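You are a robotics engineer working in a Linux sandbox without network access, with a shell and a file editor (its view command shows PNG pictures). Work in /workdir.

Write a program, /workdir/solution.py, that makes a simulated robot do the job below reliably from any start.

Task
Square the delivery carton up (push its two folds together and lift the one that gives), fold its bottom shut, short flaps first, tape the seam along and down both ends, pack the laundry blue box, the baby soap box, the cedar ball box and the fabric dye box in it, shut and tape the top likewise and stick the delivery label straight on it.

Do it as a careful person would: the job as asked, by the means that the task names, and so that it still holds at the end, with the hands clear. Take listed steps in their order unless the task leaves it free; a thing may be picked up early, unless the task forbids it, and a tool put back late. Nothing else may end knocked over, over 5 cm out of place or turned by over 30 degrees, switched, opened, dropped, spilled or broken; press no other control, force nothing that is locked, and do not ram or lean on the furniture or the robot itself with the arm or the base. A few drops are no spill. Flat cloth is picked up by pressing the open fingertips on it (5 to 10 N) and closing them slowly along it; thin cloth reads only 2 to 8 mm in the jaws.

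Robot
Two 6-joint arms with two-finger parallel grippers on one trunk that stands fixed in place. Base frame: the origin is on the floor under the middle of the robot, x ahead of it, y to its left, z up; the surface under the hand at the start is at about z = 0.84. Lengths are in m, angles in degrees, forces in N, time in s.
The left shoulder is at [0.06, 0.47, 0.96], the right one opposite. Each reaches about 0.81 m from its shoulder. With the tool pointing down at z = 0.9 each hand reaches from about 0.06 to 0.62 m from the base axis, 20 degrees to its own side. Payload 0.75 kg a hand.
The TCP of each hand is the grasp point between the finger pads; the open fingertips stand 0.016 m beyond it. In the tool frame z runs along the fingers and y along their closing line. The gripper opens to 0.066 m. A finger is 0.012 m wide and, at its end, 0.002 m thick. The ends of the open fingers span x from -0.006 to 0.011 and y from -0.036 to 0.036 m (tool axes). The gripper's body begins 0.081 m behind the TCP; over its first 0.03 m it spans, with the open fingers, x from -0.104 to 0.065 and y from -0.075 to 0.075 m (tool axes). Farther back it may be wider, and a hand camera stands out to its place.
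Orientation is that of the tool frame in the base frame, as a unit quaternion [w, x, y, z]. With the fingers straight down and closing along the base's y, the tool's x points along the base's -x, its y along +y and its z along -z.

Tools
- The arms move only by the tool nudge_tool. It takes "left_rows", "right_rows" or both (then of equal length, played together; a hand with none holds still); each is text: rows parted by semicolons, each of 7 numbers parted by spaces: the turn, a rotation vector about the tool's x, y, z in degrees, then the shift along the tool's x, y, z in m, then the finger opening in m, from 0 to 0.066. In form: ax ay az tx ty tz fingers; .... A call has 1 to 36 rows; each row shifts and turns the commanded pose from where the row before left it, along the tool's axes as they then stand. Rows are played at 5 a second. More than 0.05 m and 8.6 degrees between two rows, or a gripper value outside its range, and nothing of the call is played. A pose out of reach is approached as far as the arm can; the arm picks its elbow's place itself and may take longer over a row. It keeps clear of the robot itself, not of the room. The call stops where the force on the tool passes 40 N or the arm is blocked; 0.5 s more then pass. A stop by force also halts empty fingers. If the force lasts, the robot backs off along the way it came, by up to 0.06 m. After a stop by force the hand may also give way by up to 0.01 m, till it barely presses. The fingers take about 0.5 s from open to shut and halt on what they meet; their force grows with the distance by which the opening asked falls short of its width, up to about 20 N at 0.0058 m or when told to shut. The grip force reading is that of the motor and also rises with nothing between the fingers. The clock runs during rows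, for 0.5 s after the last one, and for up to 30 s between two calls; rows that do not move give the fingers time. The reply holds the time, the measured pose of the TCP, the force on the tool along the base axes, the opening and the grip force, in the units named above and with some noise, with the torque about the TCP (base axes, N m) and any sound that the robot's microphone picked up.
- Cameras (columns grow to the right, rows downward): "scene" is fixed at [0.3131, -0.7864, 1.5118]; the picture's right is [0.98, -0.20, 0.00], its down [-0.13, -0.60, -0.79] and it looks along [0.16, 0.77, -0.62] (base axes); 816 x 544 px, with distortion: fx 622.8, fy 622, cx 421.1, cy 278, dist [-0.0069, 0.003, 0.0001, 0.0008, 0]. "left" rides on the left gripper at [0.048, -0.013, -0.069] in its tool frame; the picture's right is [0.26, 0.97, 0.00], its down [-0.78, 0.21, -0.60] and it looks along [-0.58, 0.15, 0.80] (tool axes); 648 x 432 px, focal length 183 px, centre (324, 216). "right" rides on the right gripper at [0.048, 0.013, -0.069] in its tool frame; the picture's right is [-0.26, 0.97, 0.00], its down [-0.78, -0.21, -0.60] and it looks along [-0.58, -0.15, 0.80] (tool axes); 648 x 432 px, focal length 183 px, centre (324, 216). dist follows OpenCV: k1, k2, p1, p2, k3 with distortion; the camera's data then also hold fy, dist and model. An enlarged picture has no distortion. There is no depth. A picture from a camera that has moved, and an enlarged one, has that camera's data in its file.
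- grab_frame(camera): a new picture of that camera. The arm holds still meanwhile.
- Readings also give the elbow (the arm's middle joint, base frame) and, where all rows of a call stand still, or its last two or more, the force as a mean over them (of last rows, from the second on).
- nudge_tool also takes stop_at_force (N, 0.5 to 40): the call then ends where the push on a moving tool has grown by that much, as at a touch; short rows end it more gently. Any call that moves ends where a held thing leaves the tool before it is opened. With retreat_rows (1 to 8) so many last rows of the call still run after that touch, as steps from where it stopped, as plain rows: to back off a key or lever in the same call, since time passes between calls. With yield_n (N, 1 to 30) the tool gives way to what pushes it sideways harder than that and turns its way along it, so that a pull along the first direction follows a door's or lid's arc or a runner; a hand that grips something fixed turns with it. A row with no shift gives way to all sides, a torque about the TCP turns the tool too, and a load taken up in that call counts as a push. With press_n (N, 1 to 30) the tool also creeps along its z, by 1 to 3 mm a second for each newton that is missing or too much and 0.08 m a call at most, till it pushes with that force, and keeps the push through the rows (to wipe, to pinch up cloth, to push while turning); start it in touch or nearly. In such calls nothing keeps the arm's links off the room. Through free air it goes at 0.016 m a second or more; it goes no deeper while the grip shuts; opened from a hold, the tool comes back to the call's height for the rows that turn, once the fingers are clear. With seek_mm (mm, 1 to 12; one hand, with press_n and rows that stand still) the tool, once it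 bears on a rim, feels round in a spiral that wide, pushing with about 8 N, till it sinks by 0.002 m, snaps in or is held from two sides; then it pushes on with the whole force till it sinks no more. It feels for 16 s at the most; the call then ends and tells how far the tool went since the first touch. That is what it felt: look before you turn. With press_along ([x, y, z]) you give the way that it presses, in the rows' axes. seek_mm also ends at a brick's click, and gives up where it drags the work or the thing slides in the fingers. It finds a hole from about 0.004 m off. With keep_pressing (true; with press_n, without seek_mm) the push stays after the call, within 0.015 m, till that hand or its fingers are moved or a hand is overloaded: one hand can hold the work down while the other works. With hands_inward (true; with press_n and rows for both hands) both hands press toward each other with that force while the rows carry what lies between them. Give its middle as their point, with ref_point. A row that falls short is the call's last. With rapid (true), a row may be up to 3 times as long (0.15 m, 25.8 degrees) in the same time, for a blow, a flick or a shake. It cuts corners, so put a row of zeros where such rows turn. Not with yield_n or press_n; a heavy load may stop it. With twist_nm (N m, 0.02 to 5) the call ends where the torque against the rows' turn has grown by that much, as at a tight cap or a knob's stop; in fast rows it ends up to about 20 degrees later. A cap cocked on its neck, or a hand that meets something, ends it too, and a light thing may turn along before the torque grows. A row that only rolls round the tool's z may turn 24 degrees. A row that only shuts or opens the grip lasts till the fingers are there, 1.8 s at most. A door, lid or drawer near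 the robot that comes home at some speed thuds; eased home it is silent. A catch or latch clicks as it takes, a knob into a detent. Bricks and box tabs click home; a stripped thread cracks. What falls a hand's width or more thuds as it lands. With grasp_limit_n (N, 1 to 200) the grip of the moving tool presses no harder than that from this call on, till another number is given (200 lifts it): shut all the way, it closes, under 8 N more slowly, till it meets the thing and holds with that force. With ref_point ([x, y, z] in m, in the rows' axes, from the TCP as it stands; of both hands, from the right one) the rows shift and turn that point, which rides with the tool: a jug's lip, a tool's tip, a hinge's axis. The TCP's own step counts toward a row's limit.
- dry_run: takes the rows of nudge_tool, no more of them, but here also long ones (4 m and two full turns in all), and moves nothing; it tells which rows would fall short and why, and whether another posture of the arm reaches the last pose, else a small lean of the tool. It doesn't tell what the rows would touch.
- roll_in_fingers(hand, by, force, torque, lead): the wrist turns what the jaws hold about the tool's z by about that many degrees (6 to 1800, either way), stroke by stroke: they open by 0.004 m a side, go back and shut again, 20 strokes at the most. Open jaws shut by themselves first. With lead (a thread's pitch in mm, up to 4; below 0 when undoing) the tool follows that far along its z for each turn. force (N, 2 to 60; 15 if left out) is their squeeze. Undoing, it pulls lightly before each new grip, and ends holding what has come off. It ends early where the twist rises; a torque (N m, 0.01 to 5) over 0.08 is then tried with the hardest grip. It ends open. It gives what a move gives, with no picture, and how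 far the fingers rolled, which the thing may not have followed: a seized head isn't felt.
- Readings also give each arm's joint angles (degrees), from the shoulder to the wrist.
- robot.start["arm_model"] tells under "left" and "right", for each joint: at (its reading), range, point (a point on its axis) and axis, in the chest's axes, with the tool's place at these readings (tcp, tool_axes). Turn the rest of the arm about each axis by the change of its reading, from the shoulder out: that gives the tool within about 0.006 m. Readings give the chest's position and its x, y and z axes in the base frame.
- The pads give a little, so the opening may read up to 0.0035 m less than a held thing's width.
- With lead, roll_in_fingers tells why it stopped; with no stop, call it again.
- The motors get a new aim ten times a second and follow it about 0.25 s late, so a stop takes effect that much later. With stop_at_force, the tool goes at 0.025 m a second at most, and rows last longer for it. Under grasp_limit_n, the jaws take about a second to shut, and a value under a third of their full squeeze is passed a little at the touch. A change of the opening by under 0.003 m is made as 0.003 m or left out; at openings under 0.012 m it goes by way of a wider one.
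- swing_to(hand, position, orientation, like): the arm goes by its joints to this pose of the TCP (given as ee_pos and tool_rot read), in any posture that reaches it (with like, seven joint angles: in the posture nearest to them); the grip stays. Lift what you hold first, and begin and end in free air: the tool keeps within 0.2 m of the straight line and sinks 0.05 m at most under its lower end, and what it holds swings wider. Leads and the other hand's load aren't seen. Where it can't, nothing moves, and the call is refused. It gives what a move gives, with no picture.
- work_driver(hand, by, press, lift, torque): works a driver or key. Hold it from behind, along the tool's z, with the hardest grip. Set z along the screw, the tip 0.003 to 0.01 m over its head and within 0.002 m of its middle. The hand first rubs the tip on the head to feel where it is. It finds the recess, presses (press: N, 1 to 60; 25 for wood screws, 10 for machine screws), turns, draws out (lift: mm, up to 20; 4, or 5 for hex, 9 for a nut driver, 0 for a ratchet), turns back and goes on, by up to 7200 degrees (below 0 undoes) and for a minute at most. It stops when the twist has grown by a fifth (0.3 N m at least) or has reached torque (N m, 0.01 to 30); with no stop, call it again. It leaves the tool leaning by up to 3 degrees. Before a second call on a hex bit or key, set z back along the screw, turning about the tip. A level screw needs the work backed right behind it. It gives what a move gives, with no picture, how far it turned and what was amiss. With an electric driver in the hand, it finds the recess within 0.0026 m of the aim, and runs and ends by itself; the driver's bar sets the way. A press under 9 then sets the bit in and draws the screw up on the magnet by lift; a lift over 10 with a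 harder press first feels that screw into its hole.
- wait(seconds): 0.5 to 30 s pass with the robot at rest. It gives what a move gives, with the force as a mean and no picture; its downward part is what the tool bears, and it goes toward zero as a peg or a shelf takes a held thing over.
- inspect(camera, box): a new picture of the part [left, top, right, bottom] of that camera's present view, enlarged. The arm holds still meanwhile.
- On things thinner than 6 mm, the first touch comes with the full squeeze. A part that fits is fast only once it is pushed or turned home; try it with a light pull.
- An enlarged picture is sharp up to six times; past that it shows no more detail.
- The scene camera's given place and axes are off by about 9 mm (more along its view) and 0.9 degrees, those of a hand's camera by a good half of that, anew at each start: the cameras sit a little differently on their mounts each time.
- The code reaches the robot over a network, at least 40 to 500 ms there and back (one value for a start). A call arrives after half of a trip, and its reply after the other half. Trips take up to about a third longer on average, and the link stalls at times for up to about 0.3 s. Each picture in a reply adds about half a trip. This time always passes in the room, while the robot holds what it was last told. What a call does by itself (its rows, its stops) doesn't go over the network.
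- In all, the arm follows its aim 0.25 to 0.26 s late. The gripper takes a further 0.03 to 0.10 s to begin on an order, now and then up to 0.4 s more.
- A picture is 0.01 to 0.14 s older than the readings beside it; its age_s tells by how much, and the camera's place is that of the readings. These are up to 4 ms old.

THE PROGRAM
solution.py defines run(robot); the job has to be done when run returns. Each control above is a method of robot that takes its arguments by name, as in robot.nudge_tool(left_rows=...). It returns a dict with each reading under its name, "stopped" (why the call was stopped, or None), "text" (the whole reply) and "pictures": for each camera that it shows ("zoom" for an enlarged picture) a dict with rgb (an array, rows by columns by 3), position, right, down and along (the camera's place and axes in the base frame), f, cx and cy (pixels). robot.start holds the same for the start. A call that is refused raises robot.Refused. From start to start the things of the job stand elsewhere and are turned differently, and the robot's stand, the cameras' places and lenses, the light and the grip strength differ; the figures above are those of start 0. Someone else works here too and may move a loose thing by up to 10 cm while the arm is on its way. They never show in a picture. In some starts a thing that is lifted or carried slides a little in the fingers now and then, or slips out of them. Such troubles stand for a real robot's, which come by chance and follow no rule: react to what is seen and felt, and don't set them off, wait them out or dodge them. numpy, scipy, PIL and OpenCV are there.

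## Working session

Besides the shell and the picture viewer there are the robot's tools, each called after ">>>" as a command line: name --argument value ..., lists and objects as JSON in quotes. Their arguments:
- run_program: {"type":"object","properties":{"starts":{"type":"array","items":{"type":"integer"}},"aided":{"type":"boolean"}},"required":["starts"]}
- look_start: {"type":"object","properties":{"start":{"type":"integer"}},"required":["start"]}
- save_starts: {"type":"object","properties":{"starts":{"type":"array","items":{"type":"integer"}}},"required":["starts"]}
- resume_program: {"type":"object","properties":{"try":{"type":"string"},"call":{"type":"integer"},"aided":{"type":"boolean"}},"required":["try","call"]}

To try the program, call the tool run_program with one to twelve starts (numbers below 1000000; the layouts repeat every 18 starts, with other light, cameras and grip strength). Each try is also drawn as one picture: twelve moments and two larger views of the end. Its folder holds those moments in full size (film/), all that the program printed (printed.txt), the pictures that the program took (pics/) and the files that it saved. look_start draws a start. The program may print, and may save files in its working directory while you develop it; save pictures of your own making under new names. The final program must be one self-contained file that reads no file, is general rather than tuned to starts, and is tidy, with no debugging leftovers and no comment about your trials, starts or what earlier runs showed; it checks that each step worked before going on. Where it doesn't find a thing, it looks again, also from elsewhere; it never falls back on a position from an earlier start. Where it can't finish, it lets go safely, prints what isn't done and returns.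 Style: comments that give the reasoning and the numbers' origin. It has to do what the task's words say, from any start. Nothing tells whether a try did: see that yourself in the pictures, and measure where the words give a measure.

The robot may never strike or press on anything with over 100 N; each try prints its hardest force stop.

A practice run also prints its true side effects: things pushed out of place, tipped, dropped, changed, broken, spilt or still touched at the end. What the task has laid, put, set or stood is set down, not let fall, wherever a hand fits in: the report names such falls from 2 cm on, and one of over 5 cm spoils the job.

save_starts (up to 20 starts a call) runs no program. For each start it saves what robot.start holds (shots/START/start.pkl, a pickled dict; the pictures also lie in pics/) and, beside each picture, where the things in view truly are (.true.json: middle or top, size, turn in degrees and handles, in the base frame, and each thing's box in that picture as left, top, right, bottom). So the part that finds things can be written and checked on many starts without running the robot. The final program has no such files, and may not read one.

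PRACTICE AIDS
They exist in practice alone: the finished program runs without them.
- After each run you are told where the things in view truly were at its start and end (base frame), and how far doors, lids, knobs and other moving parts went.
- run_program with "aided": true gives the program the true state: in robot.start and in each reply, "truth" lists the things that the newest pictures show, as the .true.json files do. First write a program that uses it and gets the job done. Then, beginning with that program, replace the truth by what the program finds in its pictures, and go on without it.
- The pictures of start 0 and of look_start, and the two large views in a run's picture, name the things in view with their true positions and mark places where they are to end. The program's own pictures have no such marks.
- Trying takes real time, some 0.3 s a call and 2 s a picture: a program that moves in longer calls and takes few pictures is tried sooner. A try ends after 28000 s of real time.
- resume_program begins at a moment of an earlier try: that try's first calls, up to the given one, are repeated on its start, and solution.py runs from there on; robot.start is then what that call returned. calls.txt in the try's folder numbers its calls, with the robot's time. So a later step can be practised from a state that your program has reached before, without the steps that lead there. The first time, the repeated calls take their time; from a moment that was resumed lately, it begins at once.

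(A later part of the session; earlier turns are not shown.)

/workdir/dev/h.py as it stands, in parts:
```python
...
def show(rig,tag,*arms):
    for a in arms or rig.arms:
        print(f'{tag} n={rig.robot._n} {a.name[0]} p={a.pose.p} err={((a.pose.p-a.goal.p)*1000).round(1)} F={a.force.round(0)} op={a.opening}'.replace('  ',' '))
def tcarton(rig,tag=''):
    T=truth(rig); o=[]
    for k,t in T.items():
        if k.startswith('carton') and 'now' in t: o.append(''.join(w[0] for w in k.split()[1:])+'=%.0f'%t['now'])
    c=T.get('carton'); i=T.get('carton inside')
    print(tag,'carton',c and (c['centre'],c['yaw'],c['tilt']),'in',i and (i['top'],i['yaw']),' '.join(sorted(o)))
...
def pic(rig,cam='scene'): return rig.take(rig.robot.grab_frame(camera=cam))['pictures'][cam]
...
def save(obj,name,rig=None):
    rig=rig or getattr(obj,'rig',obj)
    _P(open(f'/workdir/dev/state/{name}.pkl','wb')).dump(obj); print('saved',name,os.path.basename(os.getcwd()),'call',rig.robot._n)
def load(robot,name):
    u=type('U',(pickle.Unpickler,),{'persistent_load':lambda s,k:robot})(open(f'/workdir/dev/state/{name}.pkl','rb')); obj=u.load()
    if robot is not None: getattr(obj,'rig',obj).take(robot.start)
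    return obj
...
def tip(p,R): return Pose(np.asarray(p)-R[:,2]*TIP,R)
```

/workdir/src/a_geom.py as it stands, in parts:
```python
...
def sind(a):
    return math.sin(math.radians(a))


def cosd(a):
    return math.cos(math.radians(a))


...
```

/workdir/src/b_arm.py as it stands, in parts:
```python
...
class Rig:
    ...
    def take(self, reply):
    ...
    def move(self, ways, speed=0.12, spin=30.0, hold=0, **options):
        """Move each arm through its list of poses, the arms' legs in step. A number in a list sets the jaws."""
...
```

```bash
cd /workdir; cat src/a_geom.py; cat src/b_arm.py; cat dev/h.py
```

```text
import itertools
import math

import cv2
import numpy as np
from scipy.ndimage import gaussian_filter1d, map_coordinates
from scipy.optimize import least_squares

# ---------------------------------------------------------------- geometry

X, Y, Z = np.eye(3)
EYE = np.eye(3)


class Trouble(Exception):
    """A step could not be done or did not hold."""


def vec(*values):
    return np.array(values, float)


def norm(v):
    return float(np.linalg.norm(v))


def unit(v):
    return np.asarray(v, float) / norm(v)


def sind(a):
    return math.sin(math.radians(a))


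def cosd(a):
    return math.cos(math.radians(a))


def wrap(a, period=360.0):
    return (a + period / 2) % period - period / 2


def heading(v):
    return math.degrees(math.atan2(v[1], v[0]))


def turn(rotvec):
    """Rotation matrix of a rotation vector given in degrees."""
    return cv2.Rodrigues(np.radians(np.asarray(rotvec, float)))[0]


def turn_of(R):
    """Rotation vector of a matrix, in degrees."""
    s = vec(R[2, 1] - R[1, 2], R[0, 2] - R[2, 0], R[1, 0] - R[0, 1]) / 2
    c = (np.trace(R) - 1) / 2
    if c > -0.9:
        return np.degrees(s * (math.atan2(norm(s), c) / norm(s) if norm(s) > 1e-12 else 1.0))
    return np.degrees(cv2.Rodrigues(R)[0].ravel())


def rot_z(a):
    c, s = cosd(a), sind(a)
    return np.array([[c, -s, 0], [s, c, 0], [0, 0, 1.0]])


def rot_y(a):
    c, s = cosd(a), sind(a)
    return np.array([[c, 0, s], [0, 1.0, 0], [-s, 0, c]])


def rot_x(a):
    c, s = cosd(a), sind(a)
    return np.array([[1.0, 0, 0], [0, c, -s], [0, s, c]])


def from_quat(q):
    s = norm(q[1:])
    return turn(np.asarray(q[1:]) / s * 2 * math.degrees(math.atan2(s, q[0]))) if s > 1e-9 else EYE


def to_quat(R):
    v = turn_of(R)
    a = norm(v)
    return [cosd(a / 2)] + [float(c) for c in v / max(a, 1e-9) * sind(a / 2)]


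def aim(azimuth, dip, roll=0.0):
    """Tool axes with the fingers toward `azimuth`, `dip` below level; at roll 0 the jaws close level."""
    return rot_z(azimuth) @ rot_y(90 + dip) @ rot_z(roll)


def axes(z, y):
    """Tool axes with the fingers along z, closing as nearly along y as can be."""
    z = unit(z)
    y = unit(y - z * (y @ z))
    return np.column_stack([np.cross(y, z), y, z])


class Pose:
    """A place p and axes R. `a * b` chains two poses, `a(points)` maps points."""

    def __init__(self, p=(0, 0, 0), R=EYE):
        self.p, self.R = np.asarray(p, float), R

    def __mul__(self, other):
        return Pose(self.p + self.R @ other.p, self.R @ other.R)

    def __call__(self, points):
        return np.asarray(points, float) @ self.R.T + self.p

    def __add__(self, shift):
        return Pose(self.p + shift, self.R)

    def __sub__(self, shift):
        return Pose(self.p - shift, self.R)

    def inv(self):
        return Pose(-self.R.T @ self.p, self.R.T)

    def ahead(self, distance):
        return self + self.R[:, 2] * distance

    def turned(self, rotvec, about):
        R = turn(rotvec)
        return Pose(about + R @ (self.p - about), R @ self.R)

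    def toward(self, other, share):
        return Pose(self.p + (other.p - self.p) * share, self.R @ turn(turn_of(self.R.T @ other.R) * share))


CORNERS = np.array(list(itertools.product((-1, 1), repeat=3)), float)
EDGES = [(a, b) for a in range(8) for b in range(a + 1, 8) if np.abs(CORNERS[a] - CORNERS[b]).sum() == 2]


def block(centre, size, R=EYE):
    """The eight corners of a cuboid; things are modelled as arrays of these."""
    return np.asarray(centre, float) + (CORNERS * np.asarray(size) / 2) @ R.T


def span(x, y, z):
    return block([np.mean(x), np.mean(y), np.mean(z)], [x[1] - x[0], y[1] - y[0], z[1] - z[0]])


def half_axes(blocks):
    return np.stack([blocks[:, 4] - blocks[:, 0], blocks[:, 2] - blocks[:, 0], blocks[:, 1] - blocks[:, 0]], 1) / 2


def ray_hits(origin, points, blocks, limit=np.inf):
    """Whether each ray from origin through a point meets a block within `limit` times its length."""
    if not len(blocks) or not len(points):
        return np.zeros(len(points), bool)
    E = half_axes(blocks)
    E = E / (E * E).sum(2, keepdims=True)
    start = np.einsum('bij,bj->bi', E, origin - blocks.mean(1))[:, None]
    step = (points - origin) @ E.transpose(0, 2, 1)
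    step = np.where(np.abs(step) < 1e-9, 1e-9, step)
    t0, t1 = (-1 - start) / step, (1 - start) / step
    near, far = np.minimum(t0, t1).max(2), np.maximum(t0, t1).min(2)
    return ((near < far) & (far > 0) & (near < limit)).any(0)


def distances(points, blocks):
    """Signed distance of every point from every block: an array of blocks by points."""
    E = half_axes(blocks)
    half = np.linalg.norm(E, axis=2)
    d = np.abs((points[None] - blocks.mean(1)[:, None]) @ (E / half[..., None]).transpose(0, 2, 1)) - half[:, None]
    return np.linalg.norm(np.maximum(d, 0), axis=2) + np.minimum(d.max(2), 0)
from a_geom import *
# ---------------------------------------------------------------- the arms

# Link lengths and joint ranges as robot.start["arm_model"] gives them, taken back to all joints at zero.
UPPER_ARM, FOREARM, HAND = vec(0.0595, 0, 0.3), 0.3, 0.2
JOINT_LOW, JOINT_HIGH = vec(-175, -104, 2, -175, -105, -175), vec(175, 70, 178, 175, 126, 175)
LINKS = ((rot_z, 2, 0 * X), (rot_y, 1, 0 * X), (rot_y, 1, UPPER_ARM), (rot_z, 2, 0.2 * Z), (rot_y, 1, 0.1 * Z),
         (rot_z, 2, 0.07 * Z))
# Mass (kg) and its centre for the links after the waist: typical for an arm of this build.
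MASSES = ((1, 0.80, vec(0.02, 0, 0.227)), (2, 0.39, 0.105 * Z), (3, 0.27, 0.05 * Z), (4, 0.13, 0.047 * Z),
          (5, 0.60, vec(-0.015, 0, 0.045)))
# A joint rests off its command by SAG per N m of weight, and trails it by STICK plus DRAG per N m
# (degrees, fitted to the readings against the commands).
SAG = vec(0, 0.22, 0.12, 0.55, 0.25, 0.3)
STICK = vec(0.16, 0.50, 0.35, 0.22, 0.26, 0.19)
DRAG = vec(0, 0.10, 0.04, 0, 0, 0)
OPEN = 0.066
TIP = 0.016  # the fingertips stand this far beyond the TCP


def finger_points(opening):
    """Points on both fingers in tool axes: 12 mm wide at the tip, 52 mm wide and 20 mm thick at the root."""
    profile = ((TIP, 0.006, 0, 0.002), (0.006, 0.009, 0.001, 0.007), (-0.006, 0.013, 0.002, 0.012),
               (-0.02, 0.017, 0.004, 0.018), (-0.035, 0.021, 0.005, 0.024), (-0.05, 0.027, 0.007, 0.027),
               (-0.07, 0.021, 0.007, 0.027))
    return np.array([(0.002 + sx * wide, sy * (opening / 2 + y), z) for z, wide, inner, outer in profile
                     for y in (inner, outer) for sx in (-1, 0, 1) for sy in (-1, 1)])


# The finger rail, the motor, the camera block on its bracket, and the wrist (tool axes, measured in pictures).
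HAND_BLOCKS = np.array([span((-0.025, 0.027), (-0.075, 0.075), (-0.097, -0.072)),
                        span((-0.038, 0.015), (-0.035, 0.035), (-0.13, -0.08)),
                        span((-0.07, -0.035), (-0.02, 0.02), (-0.132, -0.108)),
                        span((-0.107, -0.064), (-0.023, 0.023), (-0.135, -0.09)),
                        span((-0.025, 0.025), (-0.03, 0.03), (-0.2, -0.13))])


def edge_points(blocks, step=0.018):
    points = []
    for B in blocks:
        for a, b in EDGES:
            points += list(np.linspace(B[a], B[b], 2 + int(norm(B[a] - B[b]) / step)))
    return np.unique(np.round(points, 5), axis=0)


def rod(a, b, width):
    along = unit(b - a)
    return block((a + b) / 2, (width, width, norm(b - a)), axes(along, X if abs(along[0]) < 0.9 else Y))


class Arm:
    """One arm. Poses and joint angles here are true ones; `error` is what the motors' readings lack."""

    def __init__(self, name):
        self.name = name
        self.side = 1 if name == 'left' else -1
        self.shoulder = vec(0.06, 0.47 * self.side, 0.96)
        self.signs = vec(-self.side, 1, 1, -self.side, 1, -self.side)  # the left arm's roll joints count backward
        self.error = np.zeros(6)
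        self.mount = np.zeros(6)  # the hand camera's shift (mm) and turn (degrees) on its mount
        stalk = span((0.025, 0.064), (-0.013 * self.side - 0.012, -0.013 * self.side + 0.012), (-0.088, -0.064))
        self.blocks = np.concatenate([HAND_BLOCKS, [stalk]])
        self.body = edge_points(self.blocks)
        self.load = None  # (mass, centre in tool axes) of what is carried
        self.grip = OPEN
        self.trail = np.zeros(6)  # per joint, from -1 to 1: the way it last moved
        self.trim = np.zeros(6)  # what the model of sag and friction lacks at the present place
        self.read = self.q = self.pose = self.force = self.opening = self.goal = self.q_goal = self.sent = None

    def frames(self, q):
        """Each joint's point, the axes after it and its own axis; and the tool's pose."""
        p, R, joints = self.shoulder, EYE, []
        for angle, (rot, axis, offset) in zip(q, LINKS):
            p = p + R @ offset
            R = R @ rot(angle)
            joints.append((p, R, R[:, axis]))
        return joints, Pose(p + R[:, 2] * (HAND - 0.07), R)

    def forward(self, q):
        return self.frames(q)[1]

    def stretch(self, pose):
        """Distance from shoulder to wrist; the arm is straight at 0.606 m."""
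        return norm(pose.p - pose.R[:, 2] * HAND - self.shoulder)

    def postures(self, pose, margin=0.0):
        """The joint angles that give this pose, elbow up: none, one or two."""
        w = pose.p - pose.R[:, 2] * HAND - self.shoulder
        upper = norm(UPPER_ARM)
        c = (w @ w - upper ** 2 - FOREARM ** 2) / (2 * upper * FOREARM)
        if abs(c) > 1:
            return []
        bend, crank = math.acos(c), math.atan2(UPPER_ARM[0], UPPER_ARM[2])
        lean = math.atan2(math.hypot(w[0], w[1]), w[2]) - math.atan2(FOREARM * math.sin(bend), upper + FOREARM * c)
        arm = np.degrees([math.atan2(w[1], w[0]), lean - crank, bend + crank])
        M = (rot_z(arm[0]) @ rot_y(arm[1] + arm[2])).T @ pose.R
        found = [np.r_[arm, np.degrees([math.atan2(s * M[1, 2], s * M[0, 2]),
                                        math.atan2(s * math.hypot(M[0, 2], M[1, 2]), M[2, 2]),
                                        math.atan2(s * M[2, 1], -s * M[2, 0])])] for s in (1, -1)]
        return [q for q in found if (q - self.error > JOINT_LOW + margin).all()
                and (q - self.error < JOINT_HIGH - margin).all()]

    def posture(self, pose, like):
        return min(self.postures(pose, 1.0), key=lambda q: np.abs(q - like).sum(), default=None)

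    def weight(self, q):
        """The torque of gravity about each joint."""
        joints, tool = self.frames(q)
        masses = [(link, mass, joints[link][0] + joints[link][1] @ centre) for link, mass, centre in MASSES]
        if self.load:
            masses.append((5, self.load[0], tool(self.load[1])))
        return vec(*[sum(9.81 * mass * (axis[1] * (at[0] - p[0]) - axis[0] * (at[1] - p[1]))
                         for link, mass, at in masses if link >= j) for j, (p, _, axis) in enumerate(joints)])

    def command(self, q):
        """The pose to command so that the arm truly comes to q, against its sag and friction."""
        torque = self.weight(q)
        return self.forward(q - self.error - SAG * torque + self.trail * (STICK + DRAG * np.abs(torque)) + self.trim)

    def points(self, pose, opening=None, fingers=True):
        tips = finger_points(self.grip if opening is None else opening)
        return pose(np.concatenate([self.body, tips]) if fingers else self.body)

    def limbs(self, q):
        """Upper arm, forearm and wrist housing as blocks."""
        joints = self.frames(q)[0]
        elbow, wrist, R = joints[2][0], joints[4][0], joints[3][1]
        return np.array([rod(self.shoulder, elbow, 0.07), rod(elbow, wrist, 0.055),
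                         block(wrist + R @ vec(0, 0, -0.015), (0.075, 0.085, 0.09), R)])

    def solid(self, q, opening=None):
        """The whole arm as blocks."""
        half = (self.grip if opening is None else opening) / 2
        fingers = [span((0.002 - wide, 0.002 + wide), sorted((s * (half + inner), s * (half + outer))), z)
                   for s in (-1, 1) for wide, inner, outer, z in ((0.011, 0, 0.009, (0, TIP)),
                                                                  (0.019, 0.002, 0.02, (-0.028, 0)),
                                                                  (0.027, 0.004, 0.027, (-0.072, -0.028)))]
        return np.concatenate([self.limbs(q), self.forward(q)(np.concatenate([self.blocks, fingers]))])


class Rig:
    """Both arms, driven in true poses."""

    def __init__(self, robot):
        self.robot = robot
        self.left, self.right = self.arms = Arm('left'), Arm('right')
        self.reply = None
        self.take(robot.start)
        for arm in self.arms:
            arm.grip = arm.opening
            self.adopt(arm)

    def take(self, reply):
        self.reply = reply
        for arm in self.arms:
            if arm.name + '_ee_pos' in reply:
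                angles = reply[arm.name + '_joint angles']
                arm.read = vec(*angles[:2], *angles[3:]) * arm.signs
                arm.told = Pose(reply[arm.name + '_ee_pos'], from_quat(reply[arm.name + '_tool_rot']))
                arm.force = vec(*reply.get(arm.name + '_mean force', reply[arm.name + '_contact_force']))
                arm.opening = reply[arm.name + '_opening']
            arm.q = arm.read + arm.error
            arm.pose = arm.forward(arm.q) + (arm.told.p - arm.forward(arm.read).p)
        return reply

    def adopt(self, arm):
        """After a stop the command lies where the tool is read."""
        arm.goal, arm.q_goal, arm.sent = arm.pose, arm.q, arm.told
        arm.trim = np.zeros(6)

    def swing(self, arm, pose, like=None):
        """Go by the joints, through free air."""
        q = arm.posture(pose, arm.q * vec(1, 1, 1, 0.5, 1, 0.5) if like is None else like)
        if q is None:
            raise Trouble(f'the {arm.name} hand cannot reach {pose.p.round(3)}')
        arm.trail, arm.trim = np.clip((q - arm.q) / 2, -1, 1), np.zeros(6)
        sent, angles = arm.command(q), [float(a) for a in (q - arm.error) * arm.signs]
        reply = self.take(self.robot.swing_to(hand=arm.name, position=[float(c) for c in sent.p],
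                                              orientation=to_quat(sent.R), like=angles[:2] + [0.0] + angles[2:]))
        arm.goal, arm.q_goal, arm.sent = pose, q, sent
        if reply['stopped']:
            self.adopt(arm)
            raise Trouble(f'the {arm.name} arm was stopped on its way: {reply["stopped"]}')

    def rows(self, arm, path):
        """Turn true poses into the rows of nudge_tool."""
        rows = []
        for pose, grip in path:
            q = arm.posture(pose, arm.q_goal)
            if q is None or np.abs(q - arm.q_goal).max() > 60:
                raise Trouble(f'the {arm.name} hand cannot reach {pose.p.round(3)}')
            step = q - arm.q_goal
            arm.trail = np.clip(arm.trail + step / 0.12, -1, 1)
            arm.trim = arm.trim * math.exp(-np.abs(step).max() / 25)
            sent = arm.command(q)
            local = arm.sent.inv() * sent
            spin = turn_of(local.R)
            parts = math.ceil(max(norm(local.p) / 0.048, norm(spin) / 8.3, 1e-6))
            for k in range(parts):
                shift = turn(-spin * k / parts) @ local.p / parts
                rows.append('%.4f %.4f %.4f %.6f %.6f %.6f %.4f' % (*spin / parts, *shift, grip))
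            arm.goal, arm.q_goal, arm.sent, arm.grip = pose, q, sent, grip
        return rows

    def move(self, ways, speed=0.12, spin=30.0, hold=0, **options):
        """Move each arm through its list of poses, the arms' legs in step. A number in a list sets the jaws."""
        ways = {arm: way if isinstance(way, list) else [way] for arm, way in ways.items()}
        state = {arm: (arm.goal, arm.grip) for arm in ways}
        paths = {arm: [] for arm in ways}
        for leg in range(max(map(len, ways.values()))):
            ends, count = {}, 1
            for arm, way in ways.items():
                item = way[min(leg, len(way) - 1)]
                pose, grip = state[arm]
                ends[arm] = (item if isinstance(item, tuple) else (item, grip) if isinstance(item, Pose)
                             else (pose, item))
                step = pose.inv() * ends[arm][0]
                count = max(count, math.ceil(5 * max(norm(step.p) / speed, norm(turn_of(step.R)) / spin) - 1e-6),
                            3 if ends[arm][1] != grip else 1)
            for arm in ways:
                paths[arm] += [(state[arm][0].toward(ends[arm][0], k / count), ends[arm][1])
                               for k in range(1, count + 1)]
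            state = ends
        saved = {arm: dict(vars(arm)) for arm in ways}
        try:
            steps = [{arm: self.rows(arm, [paths[arm][min(k, len(paths[arm]) - 1)]]) for arm in ways}
                     for k in range(len(paths[next(iter(ways))]) + hold)]
        except Trouble:
            for arm in ways:
                vars(arm).update(saved[arm])
            raise
        rows = {arm: [] for arm in ways}
        for step in steps:
            count = max(map(len, step.values()))
            for arm, some in step.items():
                rows[arm] += some + ['0 0 0 0 0 0 ' + some[-1].split()[-1]] * (count - len(some))
        for first in range(0, len(rows[next(iter(ways))]), 36):
            text = {arm.name + '_rows': '; '.join(rows[arm][first:first + 36]) for arm in ways}
            reply = self.take(self.robot.nudge_tool(**text, **options))
            if reply['stopped']:
                for arm in ways:
                    self.adopt(arm)
                raise Trouble(f'a move was stopped: {reply["stopped"]}')

    def settle(self, *arms, within=0.0012, tries=3):
        """In free air: take out what the readings still lack of the goal."""
        for _ in range(tries):
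            off = [arm for arm in arms if norm(arm.goal.p - arm.pose.p) > within]
            if not off:
                return
            for arm in off:
                lack = arm.q_goal - arm.q
                lack = np.where(np.abs(lack) > 0.07, np.clip(lack, -2, 2), 0)
                onward = lack * arm.trail > 0.5 * np.abs(lack)
                arm.trim = arm.trim + np.where(onward, lack, 0)
                arm.trail = np.where(lack != 0, np.sign(lack), arm.trail)
            self.move({arm: arm.goal for arm in off})
import sys,pickle,os,json,glob,time
sys.path.insert(0,'/workdir/src')
for _m in sorted(glob.glob('/workdir/src/[a-z]_*.py')): exec('from %s import *'%os.path.basename(_m)[:-3])
np.set_printoptions(precision=3,suppress=True,linewidth=170)
def truth(rig): return {t['name'].replace('delivery ',''):t for t in rig.reply.get('truth') or []}
def show(rig,tag,*arms):
    for a in arms or rig.arms:
        print(f'{tag} n={rig.robot._n} {a.name[0]} p={a.pose.p} err={((a.pose.p-a.goal.p)*1000).round(1)} F={a.force.round(0)} op={a.opening}'.replace('  ',' '))
def tcarton(rig,tag=''):
    T=truth(rig); o=[]
    for k,t in T.items():
        if k.startswith('carton') and 'now' in t: o.append(''.join(w[0] for w in k.split()[1:])+'=%.0f'%t['now'])
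    c=T.get('carton'); i=T.get('carton inside')
    print(tag,'carton',c and (c['centre'],c['yaw'],c['tilt']),'in',i and (i['top'],i['yaw']),' '.join(sorted(o)))
def tthing(rig,name,tag=''):
    t=truth(rig).get(name); print(tag,name,t and [t.get(k) for k in('centre','yaw','tilt','handles','size')])
def pic(rig,cam='scene'): return rig.take(rig.robot.grab_frame(camera=cam))['pictures'][cam]
def zoomat(rig,P,half=80,cam='scene',ref=None):
    ref=ref or rig.scene_pic; d=np.asarray(P)-ref['position']; z=d@ref['along']
    u,v=ref['cx']+ref['f']*(d@ref['right'])/z,ref['cy']+ref['f']*(d@ref['down'])/z; H,W=ref['rgb'].shape[:2]
    u=np.clip(u,half*1.5,W-half*1.5); v=np.clip(v,half,H-half)
    return rig.take(rig.robot.inspect(camera=cam,box=[int(u-half*1.5),int(v-half),int(u+half*1.5),int(v+half)]))['pictures']['zoom']
class _P(pickle.Pickler):
    def persistent_id(s,o): return 'robot' if type(o).__name__=='Robot' else None
def save(obj,name,rig=None):
    rig=rig or getattr(obj,'rig',obj)
    _P(open(f'/workdir/dev/state/{name}.pkl','wb')).dump(obj); print('saved',name,os.path.basename(os.getcwd()),'call',rig.robot._n)
def load(robot,name):
    u=type('U',(pickle.Unpickler,),{'persistent_load':lambda s,k:robot})(open(f'/workdir/dev/state/{name}.pkl','rb')); obj=u.load()
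    if robot is not None: getattr(obj,'rig',obj).take(robot.start)
    return obj
def loadpic(path):
    d=json.load(open(path.replace('.png','.json'))); d={k:(np.array(v) if isinstance(v,list) else v) for k,v in d.items()}
    d['rgb']=cv2.imread(path)[:,:,::-1].copy(); return d
def rig0(robot):
    rig=Rig(robot); rig.scene_pic=robot.start['pictures']['scene']
    rig.left.error=vec(1.61,-.87,.7,-5.06,.1,.64); rig.right.error=vec(.57,-.93,1.17,-.99,-1.71,-1.75); rig.take(robot.start)
    for a in rig.arms: rig.adopt(a)
    return rig
def tip(p,R): return Pose(np.asarray(p)-R[:,2]*TIP,R)
```

View /workdir/start0/pics/000_scene.png

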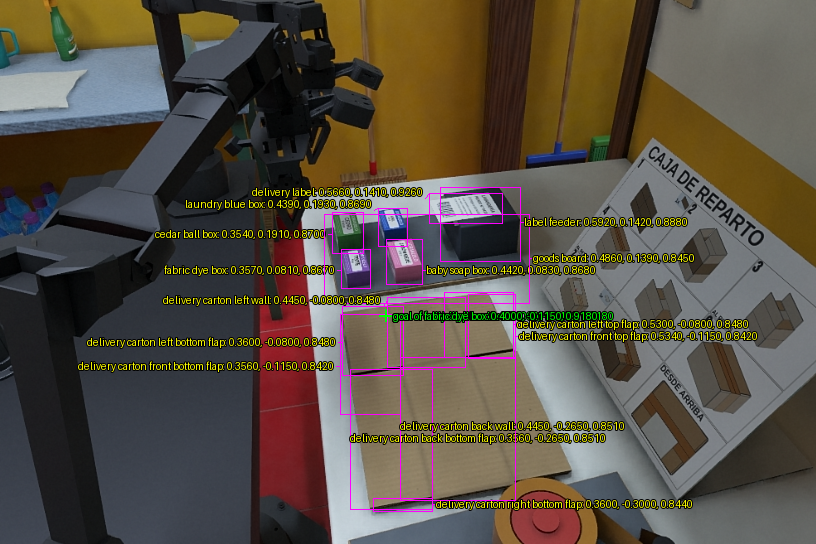

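```bash
cd /workdir; cat runs/013_start0/calls.txt | cut -c1-150; cat runs/013_start0/printed.txt | tail -20; cat > solution.py <<'E'
import sys; sys.path.insert(0,'/workdir/dev')
from h import *
def run(robot):
    g=load(robot,'sq45'); L,R=g.arms
    def at(a,RR): return tip((.41,-.225-.143*cosd(a),.8415+.143*sind(a)),RR)
    def RRa(a): return aim(90,np.interp(a,[45,90,130],[68,40,40]))
    for a0,a1 in ((45,60),(60,75),(75,90),(90,105)):
        g.move({R:[at(a,RRa(a)) for a in np.arange(a0,a1+.1,3)]},speed=.06); show(g,str(a1),R); tcarton(g)
    pic(g); save(g,'sq105')
    g.move({R:[at(a,RRa(a)) for a in np.arange(105,60,-3)]},speed=.06); show(g,'back',R); tcarton(g)
    pic(g); 
    g.take(robot.wait(seconds=10)); tcarton(g)
E
```

```text
1 2.8 s swing_to
2 4.5 s swing_to
3 5.9 s nudge_tool
4 7.3 s nudge_tool
5 8.3 s nudge_tool
6 8.4 s inspect
7 9.6 s nudge_tool
8 9.7 s inspect
9 9.8 s grab_frame
10 11.7 s nudge_tool
11 13.5 s nudge_tool
12 15.5 s nudge_tool
13 15.6 s grab_frame
[array([-79.033,  54.36 ,  50.993,  43.926,  68.021,   1.234])]
down n=5 l p=[ 0.3  -0.099 0.86 ] err=[-1.1 0.  1.4] F=[ 0. -4. 4.] op=0.0
down n=5 r p=[ 0.413 -0.389 0.863] err=[3. 3.1 6.1] F=[ 1. 2. 14.] op=0.0
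in n=8 l p=[ 0.315 -0.101 0.859] err=[ 1.3 -2. 12.9] F=[ -1. -10. 13.] op=0.0
in n=8 r p=[ 0.414 -0.383 0.86 ] err=[ 4.3 -9.1 2.7] F=[ -2. -12. 12.] op=0.0
 carton None in ([0.403, -0.117, 0.919], -90.0) bbf=0 btf=0 bw=177 fbf=-0 lbf=-0 lw=3 rbf=-0 rtf=-0
15 n=11 r p=[ 0.413 -0.379 0.893] err=[ 2.5 -9.4 -0.7] F=[ 0. -8. -9.] op=0.0
 carton None in ([0.403, -0.117, 0.919], -90.0) bbf=0 btf=0 bw=164 fbf=0 lbf=-0 lw=16 rbf=-0 rtf=-0
30 n=12 r p=[ 0.414 -0.364 0.927] err=[ 3.9 -9.6 -0.5] F=[ -0. -10. -5.] op=0.0
 carton None in ([0.403, -0.116, 0.919], -90.0) bbf=0 btf=0 bw=150 fbf=0 lbf=-0 lw=30 rbf=-0 rtf=-0
45 n=13 r p=[ 0.414 -0.338 0.962] err=[ 4.3 -6.  4.3] F=[-2. -5. -4.] op=0.0
 carton None in ([0.403, -0.116, 0.918], -90.0) bbf=0 btf=0 bw=133 fbf=-0 lbf=-0 lw=47 rbf=-0 rtf=-0
saved sq45 013_start0 call 14
```

>>> resume_program --try "013_start0" --call 13 --aided true

```text
start 0: the program ran to its end; ended at 38 s after 8 calls; force stops 0; side effects: pc carton front bottom is still touched; pc carton right is still touched; picture: runs/014_start0/film.png
truly, at the start (base frame, m): laundry blue box middle [0.439, 0.193, 0.869], turned -89.0 degrees; delivery carton inside top [0.4, -0.115, 0.918], turned -90.0 degrees; baby soap box middle [0.442, 0.083, 0.868], turned -89.0 degrees; cedar ball box middle [0.354, 0.191, 0.87], turned -89.0 degrees; fabric dye box middle [0.357, 0.081, 0.867], turned -89.0 degrees; delivery label middle [0.566, 0.141, 0.926], turned -89.0 degrees; delivery carton left bottom flap middle [0.36, -0.08, 0.848], turned to 0.0 degrees (shut 90.0, open 0.0); goods board middle [0.486, 0.139, 0.845], turned -89.0 degrees; delivery carton front bottom flap middle [0.356, -0.115, 0.842], turned to 0.0 degrees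 (shut 90.0, open 0.0); delivery carton left wall middle [0.445, -0.08, 0.848], turned to 2.0 degrees (shut 90.0, open 0.0); delivery carton back bottom flap middle [0.356, -0.265, 0.851], turned to 0.0 degrees (shut 90.0, open 0.0); label feeder middle [0.592, 0.142, 0.888], turned -89.0 degrees; delivery carton right bottom flap middle [0.36, -0.3, 0.844], turned to -0.0 degrees (shut 90.0, open 0.0); delivery carton back wall middle [0.445, -0.265, 0.851], turned to 178.0 degrees (shut 90.0, open 0.0); delivery carton left top flap middle [0.53, -0.08, 0.848], turned to 0.0 degrees (shut 90.0, open 0.0); delivery carton front top flap middle [0.534, -0.115, 0.842], turned to 0.0 degrees (shut 90.0, open 0.0)
truly, at the end (base frame, m): laundry blue box middle [0.439, 0.193, 0.869], turned -89.0 degrees; delivery carton inside top [0.404, -0.116, 0.919], turned -89.0 degrees; baby soap box middle [0.442, 0.083, 0.868], turned -89.0 degrees; cedar ball box middle [0.354, 0.191, 0.87], turned -89.0 degrees; fabric dye box middle [0.357, 0.081, 0.867], turned -89.0 degrees; delivery label middle [0.566, 0.141, 0.926], turned -89.0 degrees; delivery carton front bottom flap middle [0.36, -0.117, 0.842], turned to -0.1 degrees (shut 90.0, open 0.0); delivery carton right wall middle [0.45, -0.258, 0.911], turned to 65.6 degrees (shut 90.0, open 0.0); delivery carton right bottom flap middle [0.365, -0.259, 0.911], turned to -0.0 degrees (shut 90.0, open 0.0); delivery carton left bottom flap middle [0.363, -0.036, 0.913], turned to -0.0 degrees (shut 90.0, open 0.0); delivery carton back wall middle [0.449, -0.177, 0.982], turned to 114.4 degrees (shut 90.0, open 0.0); delivery carton back bottom flap middle [0.36, -0.178, 0.982], turned to 0.0 degrees (shut 90.0, open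 0.0); delivery carton right top flap middle [0.535, -0.257, 0.911], turned to -0.0 degrees (shut 90.0, open 0.0); delivery carton left wall middle [0.448, -0.035, 0.913], turned to 65.6 degrees (shut 90.0, open 0.0); delivery carton back top flap middle [0.538, -0.176, 0.982], turned to 0.0 degrees (shut 90.0, open 0.0); red tape gun middle [0.463, -0.471, 0.88], turned 4.0 degrees
truly, parts that move: delivery carton left bottom flap turns from 90 (shut) to 0 (open) degrees: 0 at the start, 0 to 0 on the way, -0 at the end; delivery carton front bottom flap turns from 90 (shut) to 0 (open) degrees: 0 at the start, -0.1 to 0.1 on the way, -0.1 at the end; delivery carton left wall turns from 90 (shut) to 0 (open) degrees: 2 at the start, 2 to 107.2 on the way, 65.6 at the end; delivery carton back bottom flap turns from 90 (shut) to 0 (open) degrees: 0 at the start, 0 to 0 on the way, 0 at the end; delivery carton right bottom flap turns from 90 (shut) to 0 (open) degrees: -0 at the start, -0 to -0 on the way, -0 at the end; delivery carton back wall turns from 90 (shut) to 0 (open) degrees: 178 at the start, 72.8 to 178 on the way, 114.4 at the end; delivery carton left top flap turns from 90 (shut) to 0 (open) degrees: 0 at the start, 0 to 0 on the way, 0 at the end; delivery carton front top flap turns from 90 (shut) to 0 (open) degrees: 0 at the start, 0 to 0 on the way, 0 at the end
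60 n=2 r p=[ 0.414 -0.31  0.983] err=[ 3.9 -4.9 3.9] F=[ 4. -3. -2.] op=0.0
 carton None in ([0.403, -0.116, 0.918], -90.0) bbf=0 btf=0 bw=119 fbf=-0 lbf=-0 lw=61 rbf=-0 rtf=-0 rw=61
75 n=3 r p=[ 0.411 -0.275 0.991] err=[ 0.9 -2.4 -0.5] F=[ 1. -3. 5.] op=0.0
 carton None in ([0.404, -0.116, 0.919], -90.0) bbf=0 btf=0 bw=104 fbf=-0 ftf=0 lbf=-0 lw=76 rbf=-0 rtf=-0 rw=76
90 n=4 r p=[ 0.412 -0.239 0.995] err=[ 1.9 -1.4 0.4] F=[ 3. -2. 6.] op=0.0
 carton None in ([0.404, -0.116, 0.919], -90.0) bbf=0 btf=0 bw=88 fbf=-0 ftf=0 lbf=-0 lw=92 rbf=-0 rtf=-0 rw=92
105 n=5 r p=[ 0.41 -0.202 0.991] err=[-0.1 -1.5 0.9] F=[-11. -6.  0.] op=0.0
 carton None in ([0.404, -0.116, 0.919], -89.0) bbf=0 btf=0 bw=73 fbf=-0 ftf=0 lbf=-0 lw=107 rbf=-0 rtf=-0 rw=107
saved sq105 014_start0 call 6
back n=7 r p=[ 0.41 -0.299 0.983] err=[ 0.1 -0.1 0.5] F=[ 2. 0. -6.] op=0.0
 carton ([0.448, -0.116, 0.842], -89.0, 0) in ([0.404, -0.116, 0.919], -89.0) bbf=0 btf=0 bw=114 fbf=-0 lbf=-0 lw=66 rbf=-0 rtf=-0 rw=66
 carton None in ([0.404, -0.116, 0.919], -89.0) bbf=0 btf=0 bw=114 fbf=-0 lbf=-0 lw=66 rbf=-0 rtf=-0 rw=66
```

```bash
cd /workdir; cat > solution.py <<'E'
import sys; sys.path.insert(0,'/workdir/dev')
from h import *
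def run(robot):
    g=load(robot,'sq105'); L,R=g.arms
    def at(a,RR,r=.143): return tip((.41,-.225-r*cosd(a),.8415+r*sind(a)),RR)
    def RRa(a): return aim(90,np.interp(a,[45,90,130],[68,40,40]))
    def go(a0,a1):
        g.move({R:[at(a,RRa(a)) for a in np.linspace(a0,a1,2+int(abs(a1-a0)/4))]},speed=.08); show(g,str(a1),R); tcarton(g)
    go(105,55); go(55,40); go(40,25)
    go(25,120); go(120,135); pic(g)
    go(135,95); go(95,80); go(80,65); go(65,50)
    pic(g); 
    g.take(robot.wait(seconds=20)); tcarton(g)
E
```

```text
(no output)
```

>>> resume_program --try "014_start0" --call 18 --aided true

```text
start 0: the program ran to its end; ended at 66 s after 12 calls; force stops 0; side effects: pc carton front bottom is still touched; picture: runs/015_start0/film.png
truly, at the start (base frame, m): laundry blue box middle [0.439, 0.193, 0.869], turned -89.0 degrees; delivery carton inside top [0.4, -0.115, 0.918], turned -90.0 degrees; baby soap box middle [0.442, 0.083, 0.868], turned -89.0 degrees; cedar ball box middle [0.354, 0.191, 0.87], turned -89.0 degrees; fabric dye box middle [0.357, 0.081, 0.867], turned -89.0 degrees; delivery label middle [0.566, 0.141, 0.926], turned -89.0 degrees; delivery carton left bottom flap middle [0.36, -0.08, 0.848], turned to 0.0 degrees (shut 90.0, open 0.0); goods board middle [0.486, 0.139, 0.845], turned -89.0 degrees; delivery carton front bottom flap middle [0.356, -0.115, 0.842], turned to 0.0 degrees (shut 90.0, open 0.0); delivery carton left wall middle [0.445, -0.08, 0.848], turned to 2.0 degrees (shut 90.0, open 0.0); delivery carton back bottom flap middle [0.356, -0.265, 0.851], turned to 0.0 degrees (shut 90.0, open 0.0); label feeder middle [0.592, 0.142, 0.888], turned -89.0 degrees; delivery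 carton right bottom flap middle [0.36, -0.3, 0.844], turned to -0.0 degrees (shut 90.0, open 0.0); delivery carton back wall middle [0.445, -0.265, 0.851], turned to 178.0 degrees (shut 90.0, open 0.0); delivery carton left top flap middle [0.53, -0.08, 0.848], turned to 0.0 degrees (shut 90.0, open 0.0); delivery carton front top flap middle [0.534, -0.115, 0.842], turned to 0.0 degrees (shut 90.0, open 0.0)
truly, at the end (base frame, m): delivery carton middle [0.452, -0.112, 0.842], turned -88.0 degrees; laundry blue box middle [0.439, 0.193, 0.869], turned -89.0 degrees; delivery carton inside top [0.407, -0.114, 0.918], turned -88.0 degrees; cedar ball box middle [0.354, 0.191, 0.87], turned -89.0 degrees; delivery label middle [0.566, 0.141, 0.926], turned -89.0 degrees; delivery carton front bottom flap middle [0.363, -0.115, 0.842], turned to -0.1 degrees (shut 90.0, open 0.0); delivery carton right bottom flap middle [0.37, -0.241, 0.917], turned to -0.0 degrees (shut 90.0, open 0.0); delivery carton right wall middle [0.455, -0.238, 0.917], turned to 79.1 degrees (shut 90.0, open 0.0); delivery carton left bottom flap middle [0.364, -0.017, 0.918], turned to -0.0 degrees (shut 90.0, open 0.0); delivery carton back bottom flap middle [0.364, -0.143, 0.993], turned to 0.0 degrees (shut 90.0, open 0.0); delivery carton right top flap middle [0.54, -0.236, 0.917], turned to -0.0 degrees (shut 90.0, open 0.0); delivery carton left wall middle [0.449, -0.015, 0.918], turned to 79.1 degrees (shut 90.0, open 0.0); red tape gun middle [0.463, -0.471, 0.88], turned 4.0 degrees; delivery carton back wall middle [0.453, -0.141, 0.993], turned to 100.9 degrees (shut 90.0, open 0.0); tape gun board middle [0.463, -0.473, 0.845], turned -86.0 degrees; delivery carton front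 top flap middle [0.541, -0.11, 0.842], turned to 0.0 degrees (shut 90.0, open 0.0)
truly, parts that move: delivery carton left bottom flap turns from 90 (shut) to 0 (open) degrees: 0 at the start, 0 to 0 on the way, -0 at the end; delivery carton front bottom flap turns from 90 (shut) to 0 (open) degrees: 0 at the start, -0.1 to 0 on the way, -0.1 at the end; delivery carton left wall turns from 90 (shut) to 0 (open) degrees: 2 at the start, 2 to 135 on the way, 79.1 at the end; delivery carton back bottom flap turns from 90 (shut) to 0 (open) degrees: 0 at the start, 0 to 0 on the way, 0 at the end; delivery carton right bottom flap turns from 90 (shut) to 0 (open) degrees: -0 at the start, -0 to -0 on the way, -0 at the end; delivery carton back wall turns from 90 (shut) to 0 (open) degrees: 178 at the start, 45 to 178 on the way, 100.9 at the end; delivery carton left top flap turns from 90 (shut) to 0 (open) degrees: 0 at the start, 0 to 5.3 on the way, 1.3 at the end; delivery carton front top flap turns from 90 (shut) to 0 (open) degrees: 0 at the start, 0 to 0 on the way, 0 at the end
55 n=2 r p=[ 0.412 -0.315 0.973] err=[ 1.7 -0.3 0.2] F=[11. 2. 1.] op=0.0
 carton ([0.448, -0.116, 0.842], -89.0, 0) in ([0.404, -0.116, 0.919], -89.0) bbf=0 btf=0 bw=121 fbf=-0 lbf=-0 lw=59 rbf=-0 rtf=-0 rw=59
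40 n=3 r p=[ 0.413 -0.342 0.951] err=[ 2.6 -1.1 3.1] F=[ 2. -3. 9.] op=0.0
 carton ([0.448, -0.115, 0.842], -89.0, 0) in ([0.404, -0.116, 0.918], -89.0) bbf=0 btf=0 bw=135 fbf=-0 lbf=-0 lw=45 rbf=-0 rtf=-0 rw=45
25 n=4 r p=[ 0.413 -0.365 0.919] err=[ 3.3 -4.2 2.1] F=[ 3. -6. 9.] op=0.0
 carton ([0.448, -0.115, 0.842], -89.0, 0) in ([0.404, -0.116, 0.918], -89.0) bbf=0 btf=0 bw=151 fbf=-0 lbf=-0 lw=29 rbf=-0 rtf=-0 rw=29
120 n=5 r p=[ 0.411 -0.166 0.975] err=[ 0.9 -0.6 -0.2] F=[-12. -8.  0.] op=0.0
 carton ([0.449, -0.115, 0.842], -89.0, 0) in ([0.404, -0.116, 0.919], -89.0) bbf=0 btf=0 bw=57 fbf=-0 ftf=0 lbf=-0 ltf=0 lw=123 rbf=-0 rtf=-0 rw=123
135 n=6 r p=[ 0.414 -0.14  0.958] err=[ 4.4 -3.4 5.5] F=[-18. -18.  7.] op=0.0
 carton ([0.451, -0.113, 0.842], -89.0, 0) in ([0.407, -0.114, 0.919], -89.0) bbf=0 btf=-2 bw=45 fbf=-0 ftf=0 lbf=-0 ltf=5 lw=135 rbf=-0 rtf=-0 rw=135
95 n=8 r p=[ 0.411 -0.224 0.993] err=[ 1.4 0.7 -0.8] F=[13. 4. -1.] op=0.0
 carton ([0.452, -0.112, 0.842], -88.0, 0) in ([0.407, -0.113, 0.918], -88.0) bbf=0 btf=-1 bw=83 fbf=-0 ftf=0 lbf=-0 ltf=1 lw=97 rbf=-0 rtf=-0 rw=97
80 n=9 r p=[ 0.41 -0.26  0.994] err=[0.5 0.4 0.2] F=[-1. 1. -8.] op=0.0
 carton ([0.452, -0.112, 0.842], -88.0, 0) in ([0.407, -0.113, 0.918], -88.0) bbf=0 btf=-1 bw=98 fbf=-0 ftf=0 lbf=-0 ltf=1 lw=82 rbf=-0 rtf=-0 rw=82
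65 n=10 r p=[ 0.41 -0.295 0.985] err=[-0.2 -0.3 1. ] F=[ 3. 1. -5.] op=0.0
 carton ([0.452, -0.112, 0.842], -88.0, 0) in ([0.407, -0.113, 0.918], -88.0) bbf=0 btf=-1 bw=101 fbf=-0 ftf=0 lbf=-0 lw=79 rbf=-0 rtf=-0 rw=79
50 n=11 r p=[ 0.411 -0.324 0.966] err=[ 0.7 -0.4 0.8] F=[2. 0. 5.] op=0.0
 carton ([0.452, -0.112, 0.842], -88.0, 0) in ([0.407, -0.113, 0.918], -88.0) bbf=0 bw=101 fbf=-0 ftf=0 lbf=-0 lw=79 rbf=-0 rtf=-0 rw=79
 carton ([0.452, -0.112, 0.842], -88.0, 0) in ([0.407, -0.114, 0.918], -88.0) bbf=0 bw=101 fbf=-0 ftf=0 lbf=-0 lw=79 rbf=-0 rtf=-0 rw=79
```

```bash
cd /workdir; ls runs; for r in runs/00[1-8]*; do echo $r $(ls $r/pics | grep png | wc -l); done; cat shots/0/pics/000_right.true.json 2>/dev/null | head -c 1500; python3 - <<'E'
import json,glob
for f in glob.glob('/workdir/shots/*/pics/*.true.json'):
    d=json.load(open(f))
    for t in (d if isinstance(d,list) else d.get('things',[])):
        if 'tape gun'==t['name'][-8:]:
            print(f.split('/')[3],t); break
    else: continue
    break
E
```

```text
002_start1
003_start0
004_start0
005_start2
006_start0
007_start0
008_start0
009_start0
009_start3
009_start8
010_start0
011_start0
012_start0
013_start0
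014_start0
015_start0
runs/002_start1 3
runs/003_start0 8
runs/004_start0 8
runs/005_start2 4
runs/006_start0 8
runs/007_start0 6
runs/008_start0 8
{"time_s": 0.0, "things": [{"name": "laundry blue box", "centre": [0.439, 0.193, 0.869], "size": [0.07, 0.042, 0.036], "yaw": -89.0, "tilt": 0, "foot_top_z": [0.851, 0.887]}, {"name": "delivery carton inside", "top": [0.4, -0.115, 0.918], "size": [0.208, 0.138], "yaw": -90.0}, {"name": "baby soap box", "centre": [0.442, 0.083, 0.868], "size": [0.08, 0.046, 0.034], "yaw": -89.0, "tilt": 0, "foot_top_z": [0.851, 0.885]}, {"name": "cedar ball box", "centre": [0.354, 0.191, 0.87], "size": [0.074, 0.044, 0.038], "yaw": -89.0, "tilt": 0, "foot_top_z": [0.851, 0.889], "box": [480, 99, 565, 147]}, {"name": "fabric dye box", "centre": [0.357, 0.081, 0.867], "size": [0.066, 0.04, 0.032], "yaw": -89.0, "tilt": 0, "foot_top_z": [0.851, 0.883], "box": [416, 121, 471, 155]}, {"name": "delivery label", "centre": [0.566, 0.141, 0.926], "size": [0.076, 0.114, 0.0], "yaw": -89.0, "tilt": 0, "foot_top_z": [0.925, 0.927], "box": [446, 225, 497, 267]}, {"name": "delivery carton left bottom flap", "centre": [0.36, -0.08, 0.848], "handles": [[0.33, -0.104, 0.849]], "moves": "turns", "axis": [0.0, -1.0, 0.03], "pivot": [0.398, -0.08, 0.848], "now": 0.0, "shut_open": [90.0, 0.0], "box": [300, 129, 383, 187]}, {"name": "goods board", "centre": [0.486, 0.139, 0.845], "size": [0.22, 0.34, 0.011], "yaw": -89.0, "tilt": 0, "foot_top_z": [0.84, 0.851], "box": [400, 81, 558, 254]}, {"name": "delivery carton front bottom flap", "centre": [0.356, -0.115, 0.842], "handles": [[0.326, -0.079, 0.842]], "moves": "
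```

```bash
cd /workdir; cat dev/mont.py; python3 dev/mont.py 006_start0 '*' 4 480 0.8 2>&1 | tail -1; cp /tmp/m.png /tmp/m1.png;  python3 dev/mont.py 004_start0 '*' 4 480 0.8; ls runs/00[3-8]*/pics/*.png
```

```text
import sys,glob,cv2,numpy as np
# usage: mont.py run pattern[,pattern] cols width [gamma]
run=sorted(glob.glob(f'/workdir/runs/{sys.argv[1]}*'))[-1] if sys.argv[1]!='last' else sorted(glob.glob('/workdir/runs/*'),key=lambda p:int(p.split('/')[-1].split('_')[0]))[-1]
fs=[]
for p in sys.argv[2].split(','): fs+=sorted(glob.glob(f'{run}/pics/{p}.png') or glob.glob(f'{run}/{p}'))
if sys.argv[2] in('*',): fs=[f for f in fs if '/000_' not in f]
cols=int(sys.argv[3]); w=int(sys.argv[4]); g=float(sys.argv[5]) if len(sys.argv)>5 else .75
ims=[]
for f in fs:
    im=cv2.imread(f); h=w*2//3; k=min(w/im.shape[1],h/im.shape[0]); im=cv2.resize(im,None,fx=k,fy=k,interpolation=cv2.INTER_AREA)
    im=(255*(im/255.)**g).astype(np.uint8); o=np.zeros((h,w,3),np.uint8); o[:im.shape[0],:im.shape[1]]=im[:h,:w]
    cv2.putText(o,f.split('/')[-1][:-4],(3,14),0,.45,(0,255,0),1); ims.append(o)
while len(ims)%cols: ims.append(np.zeros_like(ims[0]))
cv2.imwrite('/tmp/m.png',np.vstack([np.hstack(ims[i:i+cols]) for i in range(0,len(ims),cols)])); print(run,len(fs))
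/workdir/runs/006_start0 8
/workdir/runs/004_start0 5
runs/003_start0/pics/000_left.png
runs/003_start0/pics/000_right.png
runs/003_start0/pics/000_scene.png
runs/003_start0/pics/001_zoom.png
runs/003_start0/pics/002_zoom.png
runs/003_start0/pics/003_zoom.png
runs/003_start0/pics/005_right.png
runs/003_start0/pics/006_zoom.png
runs/004_start0/pics/000_left.png
runs/004_start0/pics/000_right.png
runs/004_start0/pics/000_scene.png
runs/004_start0/pics/002_right.png
runs/004_start0/pics/004_right.png
runs/004_start0/pics/007_right.png
runs/004_start0/pics/009_right.png
runs/004_start0/pics/012_right.png
runs/005_start2/pics/000_left.png
runs/005_start2/pics/000_right.png
runs/005_start2/pics/000_scene.png
runs/005_start2/pics/001_zoom.png
runs/006_start0/pics/005_right.png
runs/006_start0/pics/006_zoom.png
runs/006_start0/pics/009_right.png
runs/006_start0/pics/010_zoom.png
runs/006_start0/pics/013_right.png
runs/006_start0/pics/014_zoom.png
runs/006_start0/pics/016_right.png
runs/006_start0/pics/017_zoom.png
runs/007_start0/pics/000_left.png
runs/007_start0/pics/000_right.png
runs/007_start0/pics/000_scene.png
runs/007_start0/pics/004_zoom.png
runs/007_start0/pics/007_zoom.png
runs/007_start0/pics/015_scene.png
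runs/008_start0/pics/000_left.png
runs/008_start0/pics/000_right.png
runs/008_start0/pics/000_scene.png
runs/008_start0/pics/010_scene.png
runs/008_start0/pics/013_scene.png
runs/008_start0/pics/015_scene.png
runs/008_start0/pics/017_scene.png
runs/008_start0/pics/019_scene.png
```

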